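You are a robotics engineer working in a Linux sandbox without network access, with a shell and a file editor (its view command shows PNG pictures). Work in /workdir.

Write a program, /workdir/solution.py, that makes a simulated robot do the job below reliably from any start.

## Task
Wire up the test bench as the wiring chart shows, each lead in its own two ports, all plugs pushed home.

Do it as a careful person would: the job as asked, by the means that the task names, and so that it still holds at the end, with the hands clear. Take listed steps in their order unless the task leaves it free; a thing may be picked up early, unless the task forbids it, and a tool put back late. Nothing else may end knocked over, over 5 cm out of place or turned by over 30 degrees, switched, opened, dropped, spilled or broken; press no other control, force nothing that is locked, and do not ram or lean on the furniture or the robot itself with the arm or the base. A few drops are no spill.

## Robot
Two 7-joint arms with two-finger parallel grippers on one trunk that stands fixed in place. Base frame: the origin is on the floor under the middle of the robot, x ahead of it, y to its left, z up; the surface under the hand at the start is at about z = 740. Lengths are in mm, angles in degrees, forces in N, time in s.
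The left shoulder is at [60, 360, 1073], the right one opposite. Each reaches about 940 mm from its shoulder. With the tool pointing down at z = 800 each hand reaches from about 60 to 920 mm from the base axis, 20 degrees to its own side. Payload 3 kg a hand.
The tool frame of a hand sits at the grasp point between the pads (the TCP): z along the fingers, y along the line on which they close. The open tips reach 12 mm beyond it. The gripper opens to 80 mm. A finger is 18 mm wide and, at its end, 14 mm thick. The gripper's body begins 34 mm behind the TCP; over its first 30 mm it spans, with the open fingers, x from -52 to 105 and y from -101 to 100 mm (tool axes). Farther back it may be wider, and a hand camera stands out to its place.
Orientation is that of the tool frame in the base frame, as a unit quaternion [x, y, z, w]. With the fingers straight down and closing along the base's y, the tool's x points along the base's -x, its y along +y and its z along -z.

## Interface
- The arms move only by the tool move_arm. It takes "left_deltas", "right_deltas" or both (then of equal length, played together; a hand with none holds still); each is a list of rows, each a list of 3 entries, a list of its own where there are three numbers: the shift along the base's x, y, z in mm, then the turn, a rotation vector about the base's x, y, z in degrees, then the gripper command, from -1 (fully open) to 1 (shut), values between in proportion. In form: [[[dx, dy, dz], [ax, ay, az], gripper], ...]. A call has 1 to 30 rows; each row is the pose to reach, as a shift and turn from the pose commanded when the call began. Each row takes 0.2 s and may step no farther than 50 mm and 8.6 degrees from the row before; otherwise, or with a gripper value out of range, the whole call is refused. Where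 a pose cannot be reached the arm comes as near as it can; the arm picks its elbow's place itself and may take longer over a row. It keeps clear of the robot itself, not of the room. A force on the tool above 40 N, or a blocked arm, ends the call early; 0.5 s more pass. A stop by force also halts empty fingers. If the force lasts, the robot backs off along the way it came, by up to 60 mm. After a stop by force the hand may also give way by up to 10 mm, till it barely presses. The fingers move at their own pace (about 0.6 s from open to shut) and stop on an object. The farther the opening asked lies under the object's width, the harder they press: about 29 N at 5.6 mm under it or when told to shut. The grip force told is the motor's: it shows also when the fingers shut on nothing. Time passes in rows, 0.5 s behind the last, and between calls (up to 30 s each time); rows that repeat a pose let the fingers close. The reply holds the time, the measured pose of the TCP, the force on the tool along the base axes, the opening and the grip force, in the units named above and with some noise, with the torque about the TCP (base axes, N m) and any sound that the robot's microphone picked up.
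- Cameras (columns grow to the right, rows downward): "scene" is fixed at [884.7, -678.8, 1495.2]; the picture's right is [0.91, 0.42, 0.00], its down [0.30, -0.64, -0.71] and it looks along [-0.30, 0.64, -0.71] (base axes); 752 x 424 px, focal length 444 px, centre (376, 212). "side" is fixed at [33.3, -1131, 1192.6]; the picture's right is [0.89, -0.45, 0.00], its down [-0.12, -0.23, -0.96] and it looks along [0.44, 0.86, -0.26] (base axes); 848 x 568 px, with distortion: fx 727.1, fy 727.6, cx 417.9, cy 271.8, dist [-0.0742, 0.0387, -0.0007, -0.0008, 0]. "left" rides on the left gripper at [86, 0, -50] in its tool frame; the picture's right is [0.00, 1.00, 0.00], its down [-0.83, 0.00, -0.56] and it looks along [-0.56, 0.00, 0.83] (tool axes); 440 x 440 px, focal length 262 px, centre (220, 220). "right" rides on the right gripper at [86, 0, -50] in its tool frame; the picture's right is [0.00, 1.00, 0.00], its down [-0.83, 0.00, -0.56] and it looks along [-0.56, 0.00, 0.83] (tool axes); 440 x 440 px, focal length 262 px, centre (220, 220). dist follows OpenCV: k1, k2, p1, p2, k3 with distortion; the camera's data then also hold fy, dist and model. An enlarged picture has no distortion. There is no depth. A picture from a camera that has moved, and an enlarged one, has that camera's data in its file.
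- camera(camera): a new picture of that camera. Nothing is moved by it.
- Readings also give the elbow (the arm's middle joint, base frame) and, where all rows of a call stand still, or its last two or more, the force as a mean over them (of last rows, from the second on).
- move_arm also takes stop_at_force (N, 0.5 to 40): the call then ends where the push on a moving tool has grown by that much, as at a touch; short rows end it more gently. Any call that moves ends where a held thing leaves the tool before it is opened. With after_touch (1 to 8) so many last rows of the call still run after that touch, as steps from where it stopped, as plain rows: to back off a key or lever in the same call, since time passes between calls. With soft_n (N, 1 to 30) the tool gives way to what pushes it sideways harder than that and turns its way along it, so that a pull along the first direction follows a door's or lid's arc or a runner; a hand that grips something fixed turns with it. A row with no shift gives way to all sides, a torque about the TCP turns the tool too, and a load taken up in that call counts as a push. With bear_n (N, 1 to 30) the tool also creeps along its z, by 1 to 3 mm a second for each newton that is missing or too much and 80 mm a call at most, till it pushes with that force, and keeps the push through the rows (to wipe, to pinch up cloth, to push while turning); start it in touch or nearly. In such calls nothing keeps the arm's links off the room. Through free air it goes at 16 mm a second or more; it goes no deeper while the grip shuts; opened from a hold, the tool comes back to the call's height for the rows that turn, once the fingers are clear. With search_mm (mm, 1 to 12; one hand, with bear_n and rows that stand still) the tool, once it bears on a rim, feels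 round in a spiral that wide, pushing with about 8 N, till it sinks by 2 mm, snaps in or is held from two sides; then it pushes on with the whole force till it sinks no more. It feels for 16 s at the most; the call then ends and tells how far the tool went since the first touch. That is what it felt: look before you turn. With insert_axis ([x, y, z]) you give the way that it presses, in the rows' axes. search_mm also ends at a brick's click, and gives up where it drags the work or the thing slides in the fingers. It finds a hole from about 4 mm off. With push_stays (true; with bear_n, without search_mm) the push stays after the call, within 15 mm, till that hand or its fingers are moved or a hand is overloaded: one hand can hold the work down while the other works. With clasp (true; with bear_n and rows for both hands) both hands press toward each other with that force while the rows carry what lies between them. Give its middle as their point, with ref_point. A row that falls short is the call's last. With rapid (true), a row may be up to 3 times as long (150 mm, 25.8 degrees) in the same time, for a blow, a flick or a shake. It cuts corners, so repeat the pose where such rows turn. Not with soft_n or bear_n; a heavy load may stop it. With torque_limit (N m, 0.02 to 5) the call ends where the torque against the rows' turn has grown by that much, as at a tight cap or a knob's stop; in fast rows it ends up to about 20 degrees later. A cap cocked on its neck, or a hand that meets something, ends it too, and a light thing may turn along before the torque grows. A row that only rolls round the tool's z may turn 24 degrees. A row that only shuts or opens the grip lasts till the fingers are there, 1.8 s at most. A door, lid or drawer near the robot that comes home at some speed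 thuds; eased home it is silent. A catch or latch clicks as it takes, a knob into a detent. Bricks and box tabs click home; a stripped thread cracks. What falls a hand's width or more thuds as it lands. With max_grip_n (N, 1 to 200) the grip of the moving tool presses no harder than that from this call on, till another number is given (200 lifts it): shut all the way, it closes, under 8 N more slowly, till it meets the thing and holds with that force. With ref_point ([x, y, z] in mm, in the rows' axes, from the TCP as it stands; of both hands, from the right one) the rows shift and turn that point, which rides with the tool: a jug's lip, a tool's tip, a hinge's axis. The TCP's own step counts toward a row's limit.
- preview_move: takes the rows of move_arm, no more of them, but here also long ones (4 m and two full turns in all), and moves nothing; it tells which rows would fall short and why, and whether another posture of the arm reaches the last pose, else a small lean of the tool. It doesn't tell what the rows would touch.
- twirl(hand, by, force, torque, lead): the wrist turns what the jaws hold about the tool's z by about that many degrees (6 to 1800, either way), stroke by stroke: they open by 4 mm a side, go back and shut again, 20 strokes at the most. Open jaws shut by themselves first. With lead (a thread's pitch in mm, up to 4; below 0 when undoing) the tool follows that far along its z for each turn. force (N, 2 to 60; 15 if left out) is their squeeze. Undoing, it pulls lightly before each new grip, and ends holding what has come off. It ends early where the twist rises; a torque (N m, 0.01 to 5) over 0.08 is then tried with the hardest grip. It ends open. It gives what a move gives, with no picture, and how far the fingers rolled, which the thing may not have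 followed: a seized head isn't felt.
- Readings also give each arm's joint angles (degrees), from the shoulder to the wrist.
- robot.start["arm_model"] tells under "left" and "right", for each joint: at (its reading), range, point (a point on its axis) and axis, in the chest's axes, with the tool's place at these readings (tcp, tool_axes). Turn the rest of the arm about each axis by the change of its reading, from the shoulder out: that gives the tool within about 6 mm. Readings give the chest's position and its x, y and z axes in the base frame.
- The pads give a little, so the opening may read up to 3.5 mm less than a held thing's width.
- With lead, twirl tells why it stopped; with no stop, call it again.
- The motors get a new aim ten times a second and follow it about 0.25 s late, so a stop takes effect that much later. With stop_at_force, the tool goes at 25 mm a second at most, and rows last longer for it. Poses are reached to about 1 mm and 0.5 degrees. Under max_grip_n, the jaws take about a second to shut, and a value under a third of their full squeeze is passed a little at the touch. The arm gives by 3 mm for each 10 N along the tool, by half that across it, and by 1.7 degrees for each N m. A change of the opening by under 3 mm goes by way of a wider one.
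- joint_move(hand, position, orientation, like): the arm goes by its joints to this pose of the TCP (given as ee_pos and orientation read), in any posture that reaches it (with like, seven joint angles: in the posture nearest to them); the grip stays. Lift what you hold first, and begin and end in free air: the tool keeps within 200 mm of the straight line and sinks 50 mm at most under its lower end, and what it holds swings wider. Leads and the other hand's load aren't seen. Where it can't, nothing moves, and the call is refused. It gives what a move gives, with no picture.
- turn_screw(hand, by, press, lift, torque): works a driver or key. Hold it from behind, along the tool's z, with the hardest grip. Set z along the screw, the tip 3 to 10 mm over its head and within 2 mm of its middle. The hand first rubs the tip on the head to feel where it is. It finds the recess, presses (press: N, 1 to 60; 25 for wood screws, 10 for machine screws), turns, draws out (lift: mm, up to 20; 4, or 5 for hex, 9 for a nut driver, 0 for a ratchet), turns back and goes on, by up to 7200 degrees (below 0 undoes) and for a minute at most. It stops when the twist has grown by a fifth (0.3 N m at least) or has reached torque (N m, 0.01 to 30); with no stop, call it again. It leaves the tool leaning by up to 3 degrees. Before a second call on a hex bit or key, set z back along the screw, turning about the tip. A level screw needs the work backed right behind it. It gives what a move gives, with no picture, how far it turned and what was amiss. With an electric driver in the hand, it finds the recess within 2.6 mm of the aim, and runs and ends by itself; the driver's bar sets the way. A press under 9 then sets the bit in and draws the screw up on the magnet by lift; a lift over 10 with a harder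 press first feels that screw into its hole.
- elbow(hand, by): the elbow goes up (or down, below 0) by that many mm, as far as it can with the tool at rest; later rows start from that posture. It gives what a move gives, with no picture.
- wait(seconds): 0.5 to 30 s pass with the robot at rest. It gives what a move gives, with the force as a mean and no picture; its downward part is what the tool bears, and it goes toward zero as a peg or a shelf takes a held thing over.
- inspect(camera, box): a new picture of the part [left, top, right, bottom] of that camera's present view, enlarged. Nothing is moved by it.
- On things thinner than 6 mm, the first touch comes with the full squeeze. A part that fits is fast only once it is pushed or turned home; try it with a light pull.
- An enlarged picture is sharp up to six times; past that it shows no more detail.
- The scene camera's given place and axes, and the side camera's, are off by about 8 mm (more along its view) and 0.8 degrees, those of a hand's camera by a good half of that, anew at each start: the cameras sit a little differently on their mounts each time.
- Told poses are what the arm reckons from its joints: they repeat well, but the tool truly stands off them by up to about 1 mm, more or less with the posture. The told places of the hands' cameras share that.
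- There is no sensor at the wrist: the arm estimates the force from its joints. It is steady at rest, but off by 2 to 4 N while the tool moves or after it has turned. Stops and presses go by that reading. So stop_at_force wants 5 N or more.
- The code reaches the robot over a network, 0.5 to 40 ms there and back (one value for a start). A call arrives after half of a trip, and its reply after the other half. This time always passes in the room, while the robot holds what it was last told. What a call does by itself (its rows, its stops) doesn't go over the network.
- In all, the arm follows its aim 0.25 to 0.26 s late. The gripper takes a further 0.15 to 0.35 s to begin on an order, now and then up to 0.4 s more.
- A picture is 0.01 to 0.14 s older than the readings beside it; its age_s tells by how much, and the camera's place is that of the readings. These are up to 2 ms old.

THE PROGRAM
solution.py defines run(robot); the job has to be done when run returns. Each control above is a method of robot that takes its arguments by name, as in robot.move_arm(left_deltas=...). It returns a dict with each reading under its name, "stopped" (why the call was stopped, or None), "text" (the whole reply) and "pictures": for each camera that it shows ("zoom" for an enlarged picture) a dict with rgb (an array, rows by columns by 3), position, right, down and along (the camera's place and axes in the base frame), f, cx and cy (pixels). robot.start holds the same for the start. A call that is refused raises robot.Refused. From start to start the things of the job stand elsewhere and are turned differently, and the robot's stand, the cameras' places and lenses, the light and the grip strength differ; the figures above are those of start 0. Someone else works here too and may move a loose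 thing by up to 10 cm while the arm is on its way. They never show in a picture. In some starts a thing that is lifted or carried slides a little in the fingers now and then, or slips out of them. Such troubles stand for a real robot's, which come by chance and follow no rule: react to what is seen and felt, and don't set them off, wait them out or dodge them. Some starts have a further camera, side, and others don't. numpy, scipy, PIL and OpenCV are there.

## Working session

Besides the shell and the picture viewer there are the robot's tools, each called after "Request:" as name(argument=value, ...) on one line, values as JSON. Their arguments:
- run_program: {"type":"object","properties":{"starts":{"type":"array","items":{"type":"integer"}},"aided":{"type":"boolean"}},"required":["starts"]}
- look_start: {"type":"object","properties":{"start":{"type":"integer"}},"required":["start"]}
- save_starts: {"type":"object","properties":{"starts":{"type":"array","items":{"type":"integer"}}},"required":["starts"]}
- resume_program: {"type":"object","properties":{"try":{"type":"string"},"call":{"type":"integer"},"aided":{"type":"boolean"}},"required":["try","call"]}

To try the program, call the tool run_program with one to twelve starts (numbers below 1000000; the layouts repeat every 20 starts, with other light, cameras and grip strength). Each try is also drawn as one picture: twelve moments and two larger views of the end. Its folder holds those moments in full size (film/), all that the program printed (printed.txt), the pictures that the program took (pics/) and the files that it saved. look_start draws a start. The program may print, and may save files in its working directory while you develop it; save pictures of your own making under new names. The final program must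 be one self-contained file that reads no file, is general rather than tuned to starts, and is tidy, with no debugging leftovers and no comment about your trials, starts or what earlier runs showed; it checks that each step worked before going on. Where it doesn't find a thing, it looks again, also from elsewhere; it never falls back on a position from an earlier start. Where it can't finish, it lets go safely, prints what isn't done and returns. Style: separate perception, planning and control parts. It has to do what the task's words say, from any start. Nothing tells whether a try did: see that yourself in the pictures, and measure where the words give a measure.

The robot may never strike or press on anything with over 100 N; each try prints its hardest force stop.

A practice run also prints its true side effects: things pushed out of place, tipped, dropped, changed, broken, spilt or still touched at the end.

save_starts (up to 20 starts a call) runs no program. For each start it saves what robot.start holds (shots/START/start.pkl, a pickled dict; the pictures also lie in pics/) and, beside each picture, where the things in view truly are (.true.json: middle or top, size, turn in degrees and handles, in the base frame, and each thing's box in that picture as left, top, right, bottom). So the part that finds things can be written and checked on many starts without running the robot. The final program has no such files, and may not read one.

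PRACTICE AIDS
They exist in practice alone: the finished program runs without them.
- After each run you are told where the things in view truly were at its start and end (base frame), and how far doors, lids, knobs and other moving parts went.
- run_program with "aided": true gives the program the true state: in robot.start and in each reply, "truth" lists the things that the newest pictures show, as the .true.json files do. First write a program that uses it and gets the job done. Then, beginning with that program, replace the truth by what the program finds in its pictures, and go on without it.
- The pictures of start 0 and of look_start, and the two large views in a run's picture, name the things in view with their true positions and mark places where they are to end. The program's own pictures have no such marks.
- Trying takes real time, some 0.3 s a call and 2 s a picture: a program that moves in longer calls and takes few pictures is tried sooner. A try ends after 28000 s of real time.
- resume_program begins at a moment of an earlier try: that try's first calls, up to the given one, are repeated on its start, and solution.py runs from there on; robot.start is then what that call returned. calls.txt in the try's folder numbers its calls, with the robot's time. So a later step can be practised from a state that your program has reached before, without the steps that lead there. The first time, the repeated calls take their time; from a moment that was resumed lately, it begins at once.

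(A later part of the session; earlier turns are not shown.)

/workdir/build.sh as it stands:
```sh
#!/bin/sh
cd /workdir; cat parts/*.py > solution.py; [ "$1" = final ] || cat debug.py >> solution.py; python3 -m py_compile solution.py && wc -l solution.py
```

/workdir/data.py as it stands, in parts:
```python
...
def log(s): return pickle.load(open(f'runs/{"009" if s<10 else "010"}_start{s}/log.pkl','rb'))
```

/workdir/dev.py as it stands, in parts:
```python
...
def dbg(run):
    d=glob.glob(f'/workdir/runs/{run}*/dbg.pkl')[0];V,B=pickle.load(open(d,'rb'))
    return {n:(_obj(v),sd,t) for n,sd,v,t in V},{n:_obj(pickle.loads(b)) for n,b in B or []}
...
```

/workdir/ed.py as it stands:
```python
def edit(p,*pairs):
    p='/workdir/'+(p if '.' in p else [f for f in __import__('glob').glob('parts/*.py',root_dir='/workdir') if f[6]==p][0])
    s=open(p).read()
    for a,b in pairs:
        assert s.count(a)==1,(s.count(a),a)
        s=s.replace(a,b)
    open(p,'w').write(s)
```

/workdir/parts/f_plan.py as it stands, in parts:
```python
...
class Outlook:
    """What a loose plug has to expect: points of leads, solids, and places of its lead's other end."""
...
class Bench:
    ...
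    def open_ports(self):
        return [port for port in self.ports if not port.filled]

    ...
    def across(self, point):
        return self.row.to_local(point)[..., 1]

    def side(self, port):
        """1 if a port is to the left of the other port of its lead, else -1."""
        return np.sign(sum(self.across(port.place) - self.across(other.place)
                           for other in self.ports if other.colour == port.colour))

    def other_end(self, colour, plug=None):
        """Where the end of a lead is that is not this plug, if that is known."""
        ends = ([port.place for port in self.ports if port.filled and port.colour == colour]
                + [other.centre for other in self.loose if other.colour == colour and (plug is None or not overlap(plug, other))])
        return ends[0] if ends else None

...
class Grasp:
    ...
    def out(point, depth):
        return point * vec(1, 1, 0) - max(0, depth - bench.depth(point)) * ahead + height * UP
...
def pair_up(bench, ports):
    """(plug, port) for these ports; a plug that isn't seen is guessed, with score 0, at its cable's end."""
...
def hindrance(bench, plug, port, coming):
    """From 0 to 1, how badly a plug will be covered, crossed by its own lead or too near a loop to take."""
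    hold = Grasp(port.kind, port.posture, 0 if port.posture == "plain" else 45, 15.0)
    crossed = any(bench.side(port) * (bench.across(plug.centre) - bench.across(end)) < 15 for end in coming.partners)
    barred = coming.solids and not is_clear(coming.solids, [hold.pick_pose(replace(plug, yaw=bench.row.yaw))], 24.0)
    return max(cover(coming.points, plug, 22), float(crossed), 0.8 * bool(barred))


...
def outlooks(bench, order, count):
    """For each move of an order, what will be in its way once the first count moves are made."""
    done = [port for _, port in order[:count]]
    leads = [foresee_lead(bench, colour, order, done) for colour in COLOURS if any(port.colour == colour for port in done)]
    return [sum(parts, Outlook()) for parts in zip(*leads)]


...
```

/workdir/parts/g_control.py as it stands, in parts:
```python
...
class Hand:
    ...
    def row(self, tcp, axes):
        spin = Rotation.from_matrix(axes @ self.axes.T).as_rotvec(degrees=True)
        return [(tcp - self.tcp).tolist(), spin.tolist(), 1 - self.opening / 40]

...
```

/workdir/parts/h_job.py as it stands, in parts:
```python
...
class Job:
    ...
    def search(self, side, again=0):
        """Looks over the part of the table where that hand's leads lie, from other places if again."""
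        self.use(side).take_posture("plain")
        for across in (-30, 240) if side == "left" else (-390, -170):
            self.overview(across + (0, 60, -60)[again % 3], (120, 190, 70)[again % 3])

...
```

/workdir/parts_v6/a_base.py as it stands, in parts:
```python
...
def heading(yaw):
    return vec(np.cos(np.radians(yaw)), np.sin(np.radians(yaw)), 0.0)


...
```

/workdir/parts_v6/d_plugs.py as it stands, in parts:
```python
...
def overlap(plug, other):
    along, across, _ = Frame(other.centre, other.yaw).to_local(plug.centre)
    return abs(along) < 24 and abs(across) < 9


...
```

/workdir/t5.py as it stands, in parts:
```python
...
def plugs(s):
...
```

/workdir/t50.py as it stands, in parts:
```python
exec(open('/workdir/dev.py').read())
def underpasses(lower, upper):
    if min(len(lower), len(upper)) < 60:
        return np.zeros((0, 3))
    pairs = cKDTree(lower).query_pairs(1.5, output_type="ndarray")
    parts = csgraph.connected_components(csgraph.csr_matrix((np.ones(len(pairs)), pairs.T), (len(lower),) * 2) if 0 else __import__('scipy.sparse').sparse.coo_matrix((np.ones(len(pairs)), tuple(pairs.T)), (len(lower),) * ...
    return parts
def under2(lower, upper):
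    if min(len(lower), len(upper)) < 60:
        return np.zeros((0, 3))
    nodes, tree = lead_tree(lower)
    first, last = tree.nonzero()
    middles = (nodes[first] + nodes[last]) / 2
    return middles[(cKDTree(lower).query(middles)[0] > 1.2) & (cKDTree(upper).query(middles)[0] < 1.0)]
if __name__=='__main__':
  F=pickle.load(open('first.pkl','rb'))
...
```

View /workdir/v/a.png

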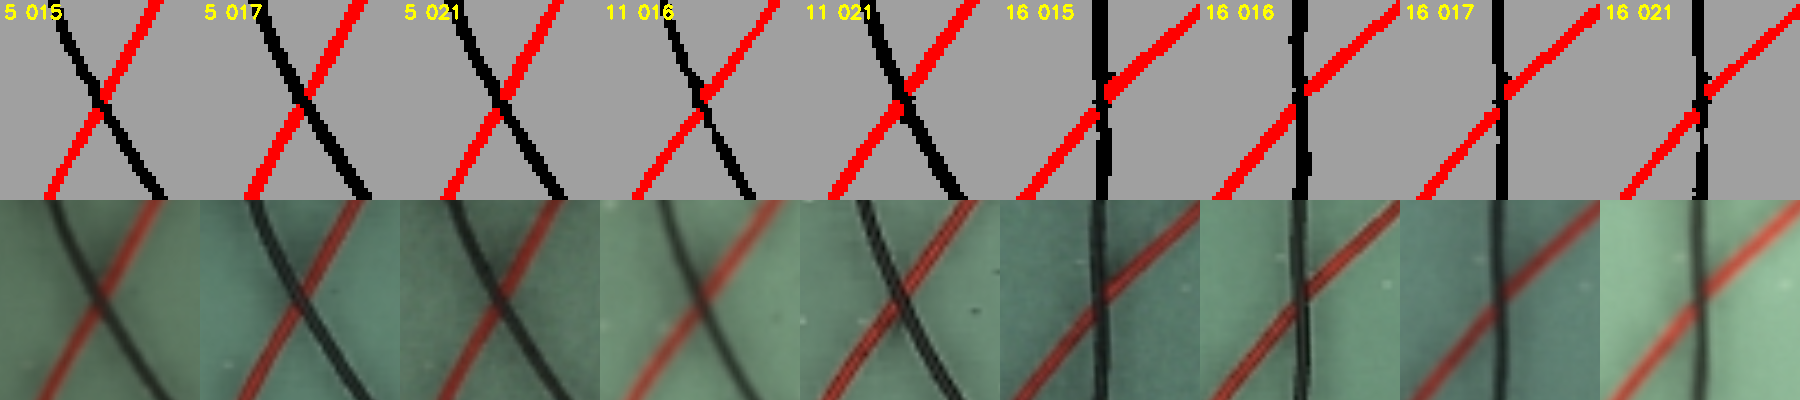

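```bash
cd /workdir && python3 - <<'E'
s=open('t50.py').read()
a=s.index('def underpasses');b=s.index("if __name__")
s=s[:a]+'''def under2(lower, upper):
    near = cKDTree(lower)
    tree = csgraph.minimum_spanning_tree(near.sparse_distance_matrix(near, 20.0)).tocoo()
    gaps = ((lower[tree.row] + lower[tree.col]) / 2)[tree.data > 1.9]
    return gaps[cKDTree(upper).query(gaps)[0] < 1.0]
'''+s[b:]
open('t50.py','w').write(s)
E
time python3 t50.py | awk '{print}' | cut -c1-150
```

```text
Still running in the background as job /tmp/bash_jobs.1000/b782cf17a7aa (pid 8456).
```

```bash
kill -- -$(cat /tmp/bash_jobs.1000/b782cf17a7aa/pid); cd /workdir && python3 - <<'E'
s=open('t50.py').read()
a=s.index('def under2');b=s.index("if __name__")
s=s[:a]+'''def under2(lower, upper):
    near = cKDTree(lower)
    tree = csgraph.minimum_spanning_tree(near.sparse_distance_matrix(near, 16.0, output_type="coo_matrix")).tocoo()
    gaps = ((lower[tree.row] + lower[tree.col]) / 2)[tree.data > 1.9]
    return gaps[cKDTree(upper).query(gaps)[0] < 1.0]
'''+s[b:]
open('t50.py','w').write(s)
E
time timeout 300 python3 t50.py | cut -c1-150
```

```text
0 016  bla/gre:g273 yel/gre:y215,y276 whi/gre:g142
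0 021  bla/gre:g273 yel/gre:y215,y277 whi/gre:g143
1 015  yel/whi:y179,y255 yel/gre:y151 whi/gre:w192
1 017  yel/whi:y181,y256 yel/gre:y150,y227 whi/gre:w192,w225
2 016  bla/whi:w136 blu/whi:w162,w228 yel/whi:y249 gre/ora:o243
2 021  blu/whi:w159,w227 yel/whi:y248 gre/ora:o243
3 015  blu/yel:u136,y252!
3 017  blu/yel:u134,y250!
3 021  blu/yel:u134,y250! gre/ora:g213
4 016  gre/ora:o258
4 017  gre/ora:o260
5 015  bla/red:a174,r248! yel/whi:y153,y242
5 017  bla/red:a175,r249,a261! yel/whi:y155,y243
5 021  bla/red:a174,r249,a261! yel/whi:y153,y242
6 016 
6 017 
7 015  blu/yel:y181,y244
7 017  blu/yel:y180,y244
7 021  blu/yel:y178,y243
8 015  bla/red:a223 blu/yel:y203 gre/ora:o110,g206!
8 016  blu/yel:y204 gre/ora:o111,g206!
8 021  blu/yel:y203 gre/ora:o111,g207!
9 015 
9 017  yel/ora:o234
10 016  whi/gre:g211 gre/ora:g209
10 017  whi/gre:g212 gre/ora:g209
11 016  bla/red:a124,a219 blu/yel:y137,y215 whi/gre:w128,w217
11 021  bla/red:a124,a219 blu/yel:y141,y216 whi/gre:w130,w218
12 016  whi/gre:g191
12 021  whi/gre:g192
13 015  bla/red:a190,a252 blu/yel:u148,u239
13 016  bla/red:a190,a253 blu/yel:u149,u239 whi/gre:g233
13 021  bla/red:a190,a252 blu/yel:u149,u239 whi/gre:g234
14 015  bla/red:a163,a212 blu/yel:u139,u233
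14 017  bla/red:a164,a212 blu/yel:u138,u235
15 016  blu/yel:y118,y210 gre/ora:o135,o225
15 021  blu/yel:y118,y210 gre/ora:o135,o225
16 015  bla/red:a195,r283! blu/yel:u245 whi/gre:g212
16 016  bla/red:a194,r283! blu/yel:u173,u245 whi/gre:g211
16 017  bla/red:a194,r283! blu/yel:u246 whi/gre:g210
16 021  bla/red:a195,r282! blu/yel:u245 whi/gre:g212
17 015  bla/red:r168,r278 blu/yel:y112,y198 blu/whi:u164,u254 yel/whi:y128,y220 gre/ora:g200
17 016  bla/red:r168,r278 blu/yel:y114,y198 blu/whi:u166,u252 yel/whi:y127,y221 gre/ora:o135,g199!
17 021  bla/red:r168,r278 blu/yel:y113,y199 blu/whi:u165,u254 yel/whi:y220 gre/ora:g199
18 015  red/blu:u120,u162,u180,u244 whi/gre:g235,g241
18 017  bla/whi:w238 red/blu:u119,u162,u181,u245 whi/gre:g168,g235,g242
19 015  bla/red:r130,r219
19 017  bla/red:r130,r218
real	2m51.962s
user	2m48.710s
sys	0m3.348s
```

```bash
cd /workdir && python3 - <<'E'
from ed import edit
edit('d',
("""def seating(view, solids, port):""",
"""def underpasses(lower, upper):
    \"\"\"The places where one lead's points are broken by those of another that lies over it.\"\"\"
    near = cKDTree(lower)
    tree = csgraph.minimum_spanning_tree(near.sparse_distance_matrix(near, 16.0, output_type="coo_matrix")).tocoo()
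    gaps = ((lower[tree.row] + lower[tree.col]) / 2)[tree.data > 1.9]
    return gaps[cKDTree(upper).query(gaps)[0] < 1.0]


def seating(view, solids, port):"""))
edit('f',
("""def in_the_way(bench, order):""",
"""def would_twist(bench, first, later):
    \"\"\"Whether the first move would wind its lead round that of a later one.

    That happens where the two are hooked through each other, and the lower plug is carried over the upper one.
    \"\"\"
    (lower, lower_port), (upper, upper_port) = first, later
    apart = bench.side(upper_port) * (bench.across([upper.centre, upper_port.place])
                                      - bench.across([lower.centre, lower_port.place]))
    leads = bench.leads[lower.colour], bench.leads[upper.colour]
    if lower.colour == upper.colour or not -150 < apart[0] < 0 < apart[1] or min(map(len, leads)) < 60:
        return False
    under, over = (np.linalg.norm(underpasses(*pair) - (lower.centre + upper.centre) / 2, axis=1).min(initial=np.inf)
                   for pair in (leads, leads[::-1]))
    return under < min(over, 150) and over < np.inf


def in_the_way(bench, order):"""),
("""        if cornered or hindrance(bench, plug, port, soon[rank]) > 0.35:
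            return plug, port, soon[rank] + outlooks(bench, order, rank)[rank]
""","""        pass_by = [order[0][0].centre] if would_twist(bench, order[0], order[rank]) else []
        if cornered or pass_by or hindrance(bench, plug, port, soon[rank]) > 0.35:
            return plug, port, soon[rank] + outlooks(bench, order, rank)[rank] + Outlook(partners=pass_by)
"""),
("""    \"\"\"What a loose plug has to expect: points of leads, solids, and places of its lead's other end.\"\"\"""",
 """    \"\"\"What a loose plug has to expect: points of leads, solids, and plugs that it must lie on its own side of.\"\"\""""))
E
cat t34.py; sed -n 75,95p parts/c_bench.py
cat > t52.py <<'E'
# steps at which would_twist fires for the planned first move
exec(open('/workdir/dev.py').read())
import os,re
from multiprocessing import Pool
def f(d):
    V,B=dbg(d);out=[]
    for n,b in B.items():
        ports=b.open_ports();moves=pair_up(b,ports)
        line=[l for l in open(f'runs/{d}/log.txt') if l.startswith(f'[{n} ') and 'STEP' in l]
        if not line or 'PRE' in line[0]: continue
        nm=re.search(r'STEP (.*) (plain|leaning)',line[0])[1]
        m=[x for x in moves if x[1].name==nm]
        for x in moves:
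            if m and x is not m[0] and would_twist(b,m[0],x): out.append(f'{n}:{nm.split()[1]}<{x[1].name.split()[1]}')
    return d,out
ds=[d[5:] for d in sorted(glob.glob('runs/0[12]*_start*')) if os.path.exists(d+'/dbg.pkl') and int(d[5:8]) in (16,17,21)]
with Pool(4) as p:
    for d,o in p.map(f,ds):
        if o: print(d,o)
E
time timeout 500 python3 t52.py
```

```text
# dry planning on logged benches: the step that the present planner would take, with the spot drawn
exec(open('/workdir/t29.py').read().split("if __name__")[0])
ims=[]
for a in sys.argv[1:]:
    r,ns=a.split(':');V,B=dbg(r)
    for n in map(int,ns.split(',')):
        b=B[n];mv=pair_up(b,b.open_ports());o=work_order(b,mv,'left','plain');w=in_the_way(b,o)
        p,q,c=w or (*o[0],None);g=not c and p.score>0 and plugging_grasp(b,p,q)
        m=draw(b,[(None,c.points)] if c else []);lab=f"{r[9:]}:{n} {'PRE' if c else 'dir' if g else 'shift'} {q.name.split()[1]} / "+' '.join(x.name.split()[1] for _,x in o[:5])
        if not g:
            ch=shifting_grasp(b,p,q)
            if ch:
                pp=ch[1].pick_pose(ch[0]);w=resting_path(b,p,q,pp,(pp[0]+6*UP,pp[1]),c or Outlook())
                uv=lambda P:tuple((vec(420-b.across(P),30+b.depth(P))/1.4).astype(int).tolist())
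                cv2.arrowedLine(m,uv(pp[0]),uv(w[-1][0]),(0,200,200),2);lab+=f' {ch[1].kind[0]} sk{ch[1].skew}'
        m=np.pad(m,((22,0),(0,0),(0,0)));ims.append((lab,m))
sheet('a',ims,2,685)
    """A place on the table and a turn about the vertical."""
    origin: np.ndarray
    yaw: float

    def to_base(self, points):
        return np.asarray(points, float) @ turn("z", self.yaw).T + self.origin

    def to_local(self, points):
        return (np.asarray(points, float) - self.origin) @ turn("z", self.yaw)


def fill_hull(image, pixels, value=1):
    hull = cv2.convexHull(np.round(np.clip(pixels, -4000, 4000) * 16).astype(np.int32))
    cv2.fillConvexPoly(image, hull, value, shift=4)


def open_area(view):
    """1 where the picture shows the room, 0 where it shows the hand."""
    area = np.ones(view.rgb.shape[:2], np.float32)
    half = view.width / 2
    pieces = [corners((-52, -104, -55), (24, 104, -32))]
016_start56 ['58:+<IN-']
017_start103 ['141:HI<COM']
017_start105 ['59:+<IN-']
017_start116 ['59:+<IN-', '537:+<IN-']
021_start123 ['141:HI<COM']
021_start125 ['59:+<IN-']
021_start136 ['59:+<IN-']
real	0m29.961s
user	0m28.332s
sys	0m26.771s
```

```bash
cd /workdir && python3 t34.py 021_start136:59 021_start123:141 021_start125:59 017_start116:59 && python3 lg.py 021_start125 && python3 lg.py 017_start103
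```

```text
41:- 59:+ 
74 IN- blaa 656,308 #0 PRE |15° s.84 |OK cable@586,285 f-0.3 w2.2 |touch |laid 607,177
91 IN- blaa 628,249 #1 PRE |84° s.81 |OK p0 l13 f0.6 w9.9 |laid 587,240
104:IN+ 119:LO 
134 COM blua 623,47 #0 PRE |-13° s.93 |OK p0 l13 f1.2 w9.6 |laid 577,26
148:HI 163:IN- 
180 A whic 672,-168 #0 PRE |0° s.90 |OK p0 l21 f0.6 w11.8 |laid 607,-160
196:2 212:B 227:3 242:C 257:A 273:1 288:V 
309 COM blua 580,22 #1 |-22° s.85 |OK l45 l19.0 f1.3 w9.6 |IN |m331 |m333 |334 short |m335 |m338 |m340 |340 RESULT filled 14 attempts 18 real1038

41:- 
60 IN- blaa 623,450 #0 PRE |19° s.87 |OK p0 l13 f0.6 w9.9 |laid 639,388
75:+ 92:IN- 109:IN+ 126:LO 141:HI 156:1 172:B 187:C 
202 2 grea 557,-125 #0 PRE |30° s.87 |OK p0 l13 f1.2 w15.2 |laid 608,-112
215 3 oraa 688,-142 #0 PRE |11° s.88 |OK p0 l13 f0.3 w15.0 |laid 648,-202
228:A 243:2 258:3 
273 COM blua 698,176 #0 PRE |-43° s.88 |touch |OK cable@567,199 f3.2 w1.3 |laid 526,153
290 COM blua 698,176 #1 PRE |NONE
294:V 
314 COM blua 649,234 #2 |66° s.83 |OK p20 l13 f0.6 w9.7 |laid 519,193
331 COM blua 541,218 #3 |45° s.94 |OK l45 l19.0 f0.7 w9.2 |IN |m355 |m357 |m359 |m362 |m364 |364 RESULT filled 14 attempts 20 real1040
```

View /workdir/v/a.png

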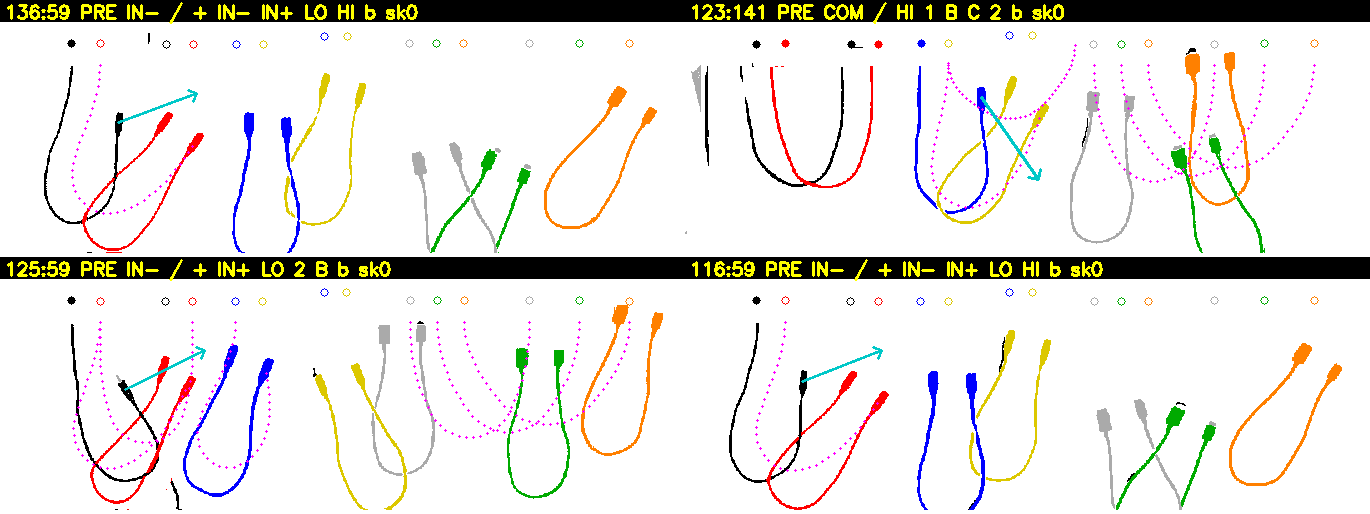

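```bash
cd /workdir && python3 - <<'E'
from ed import edit
edit('f',
("""    other = bench.other_end(plug.colour, plug)
    for end in coming.partners""","""    bend, source = spots - 70 * heading(bench.row.yaw), plug.centre - 150 * heading(plug.yaw)
    trail = np.array([(1 - t) ** 2 * spots + 2 * t * (1 - t) * bend + t ** 2 * source for t in np.linspace(0.2, 0.8, 9)])
    for loose in bench.loose:
        if not overlap(loose, plug):
            cost += np.maximum(32 - np.linalg.norm(trail - loose.centre, axis=2).min(0), 0) ** 2 / 40
    other = bench.other_end(plug.colour, plug)
    for end in coming.partners"""),
("""    \"\"\"How ill each spot suits a plug: crowded now or later, out of reach, or far from where it has to go.\"\"\"""",
"""    \"\"\"How ill each spot suits a plug: crowded now or later, out of reach or its way, or its cable over other plugs.\"\"\""""))
E
python3 t34.py 021_start136:59,156 021_start123:141,60,202,215 021_start125:59,134,180 021_start127:223
```

```text
(no output)
```

View /workdir/v/a.png

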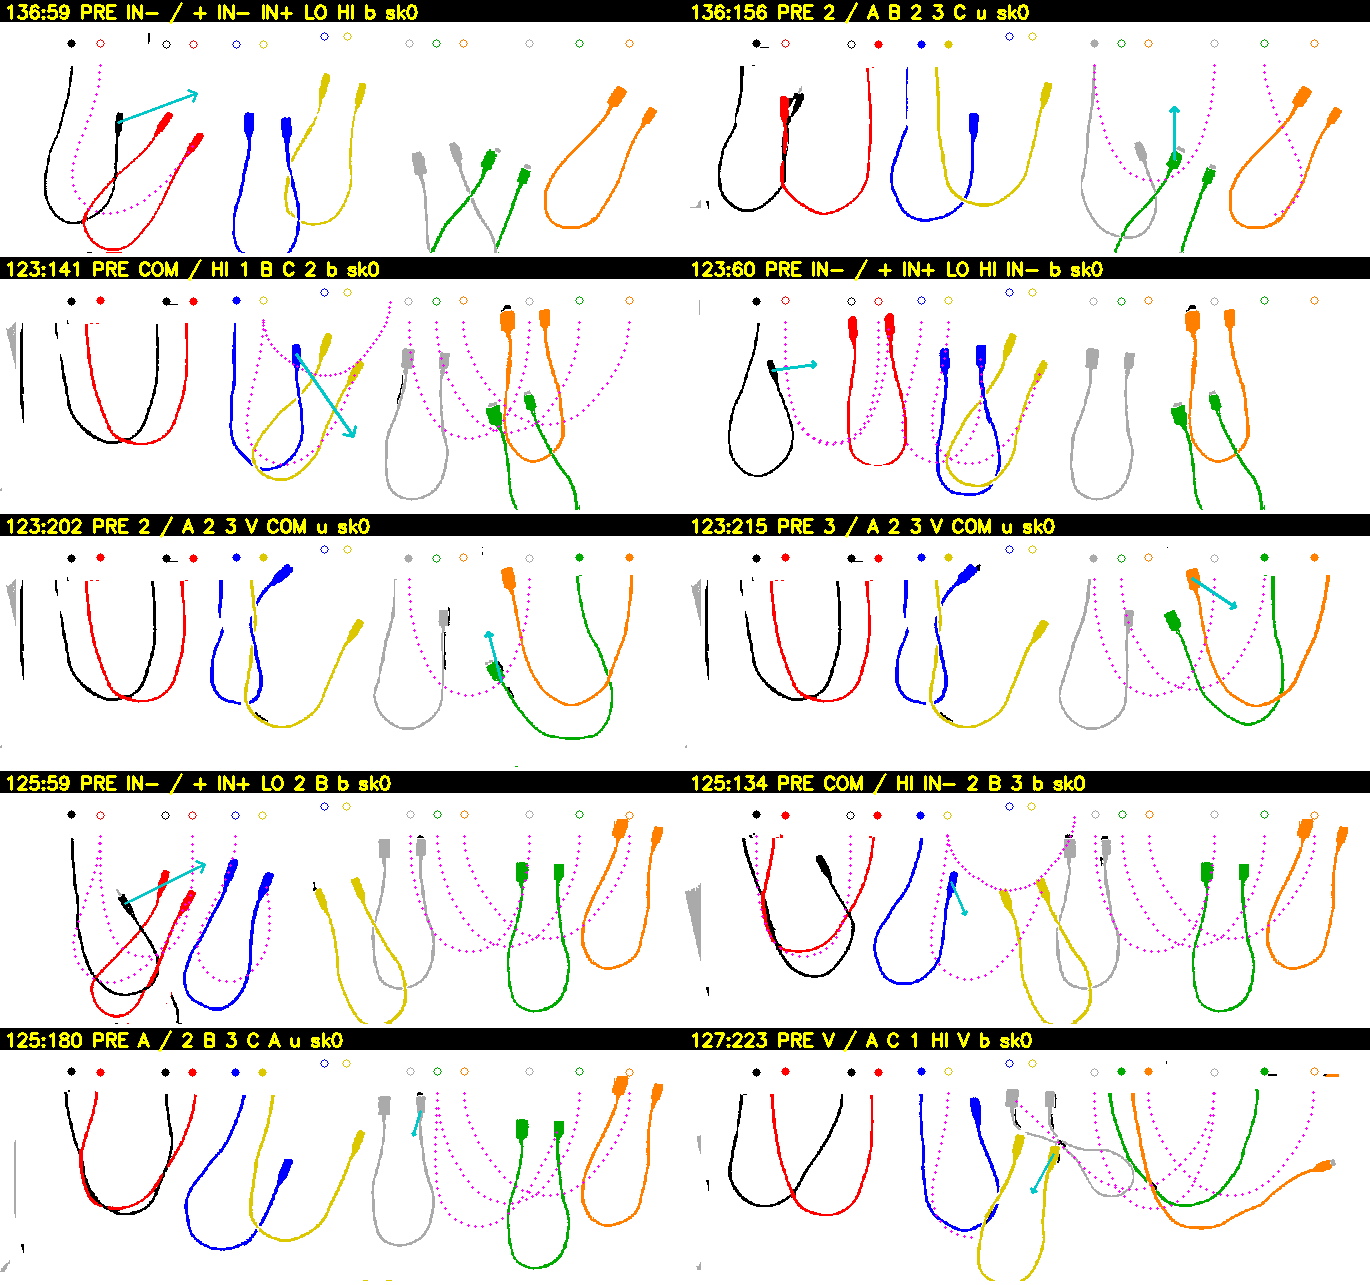

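```bash
cd /workdir && ./build.sh && rm -rf parts_v7 && cp -r parts parts_v7
```

```text
1928 solution.py
```

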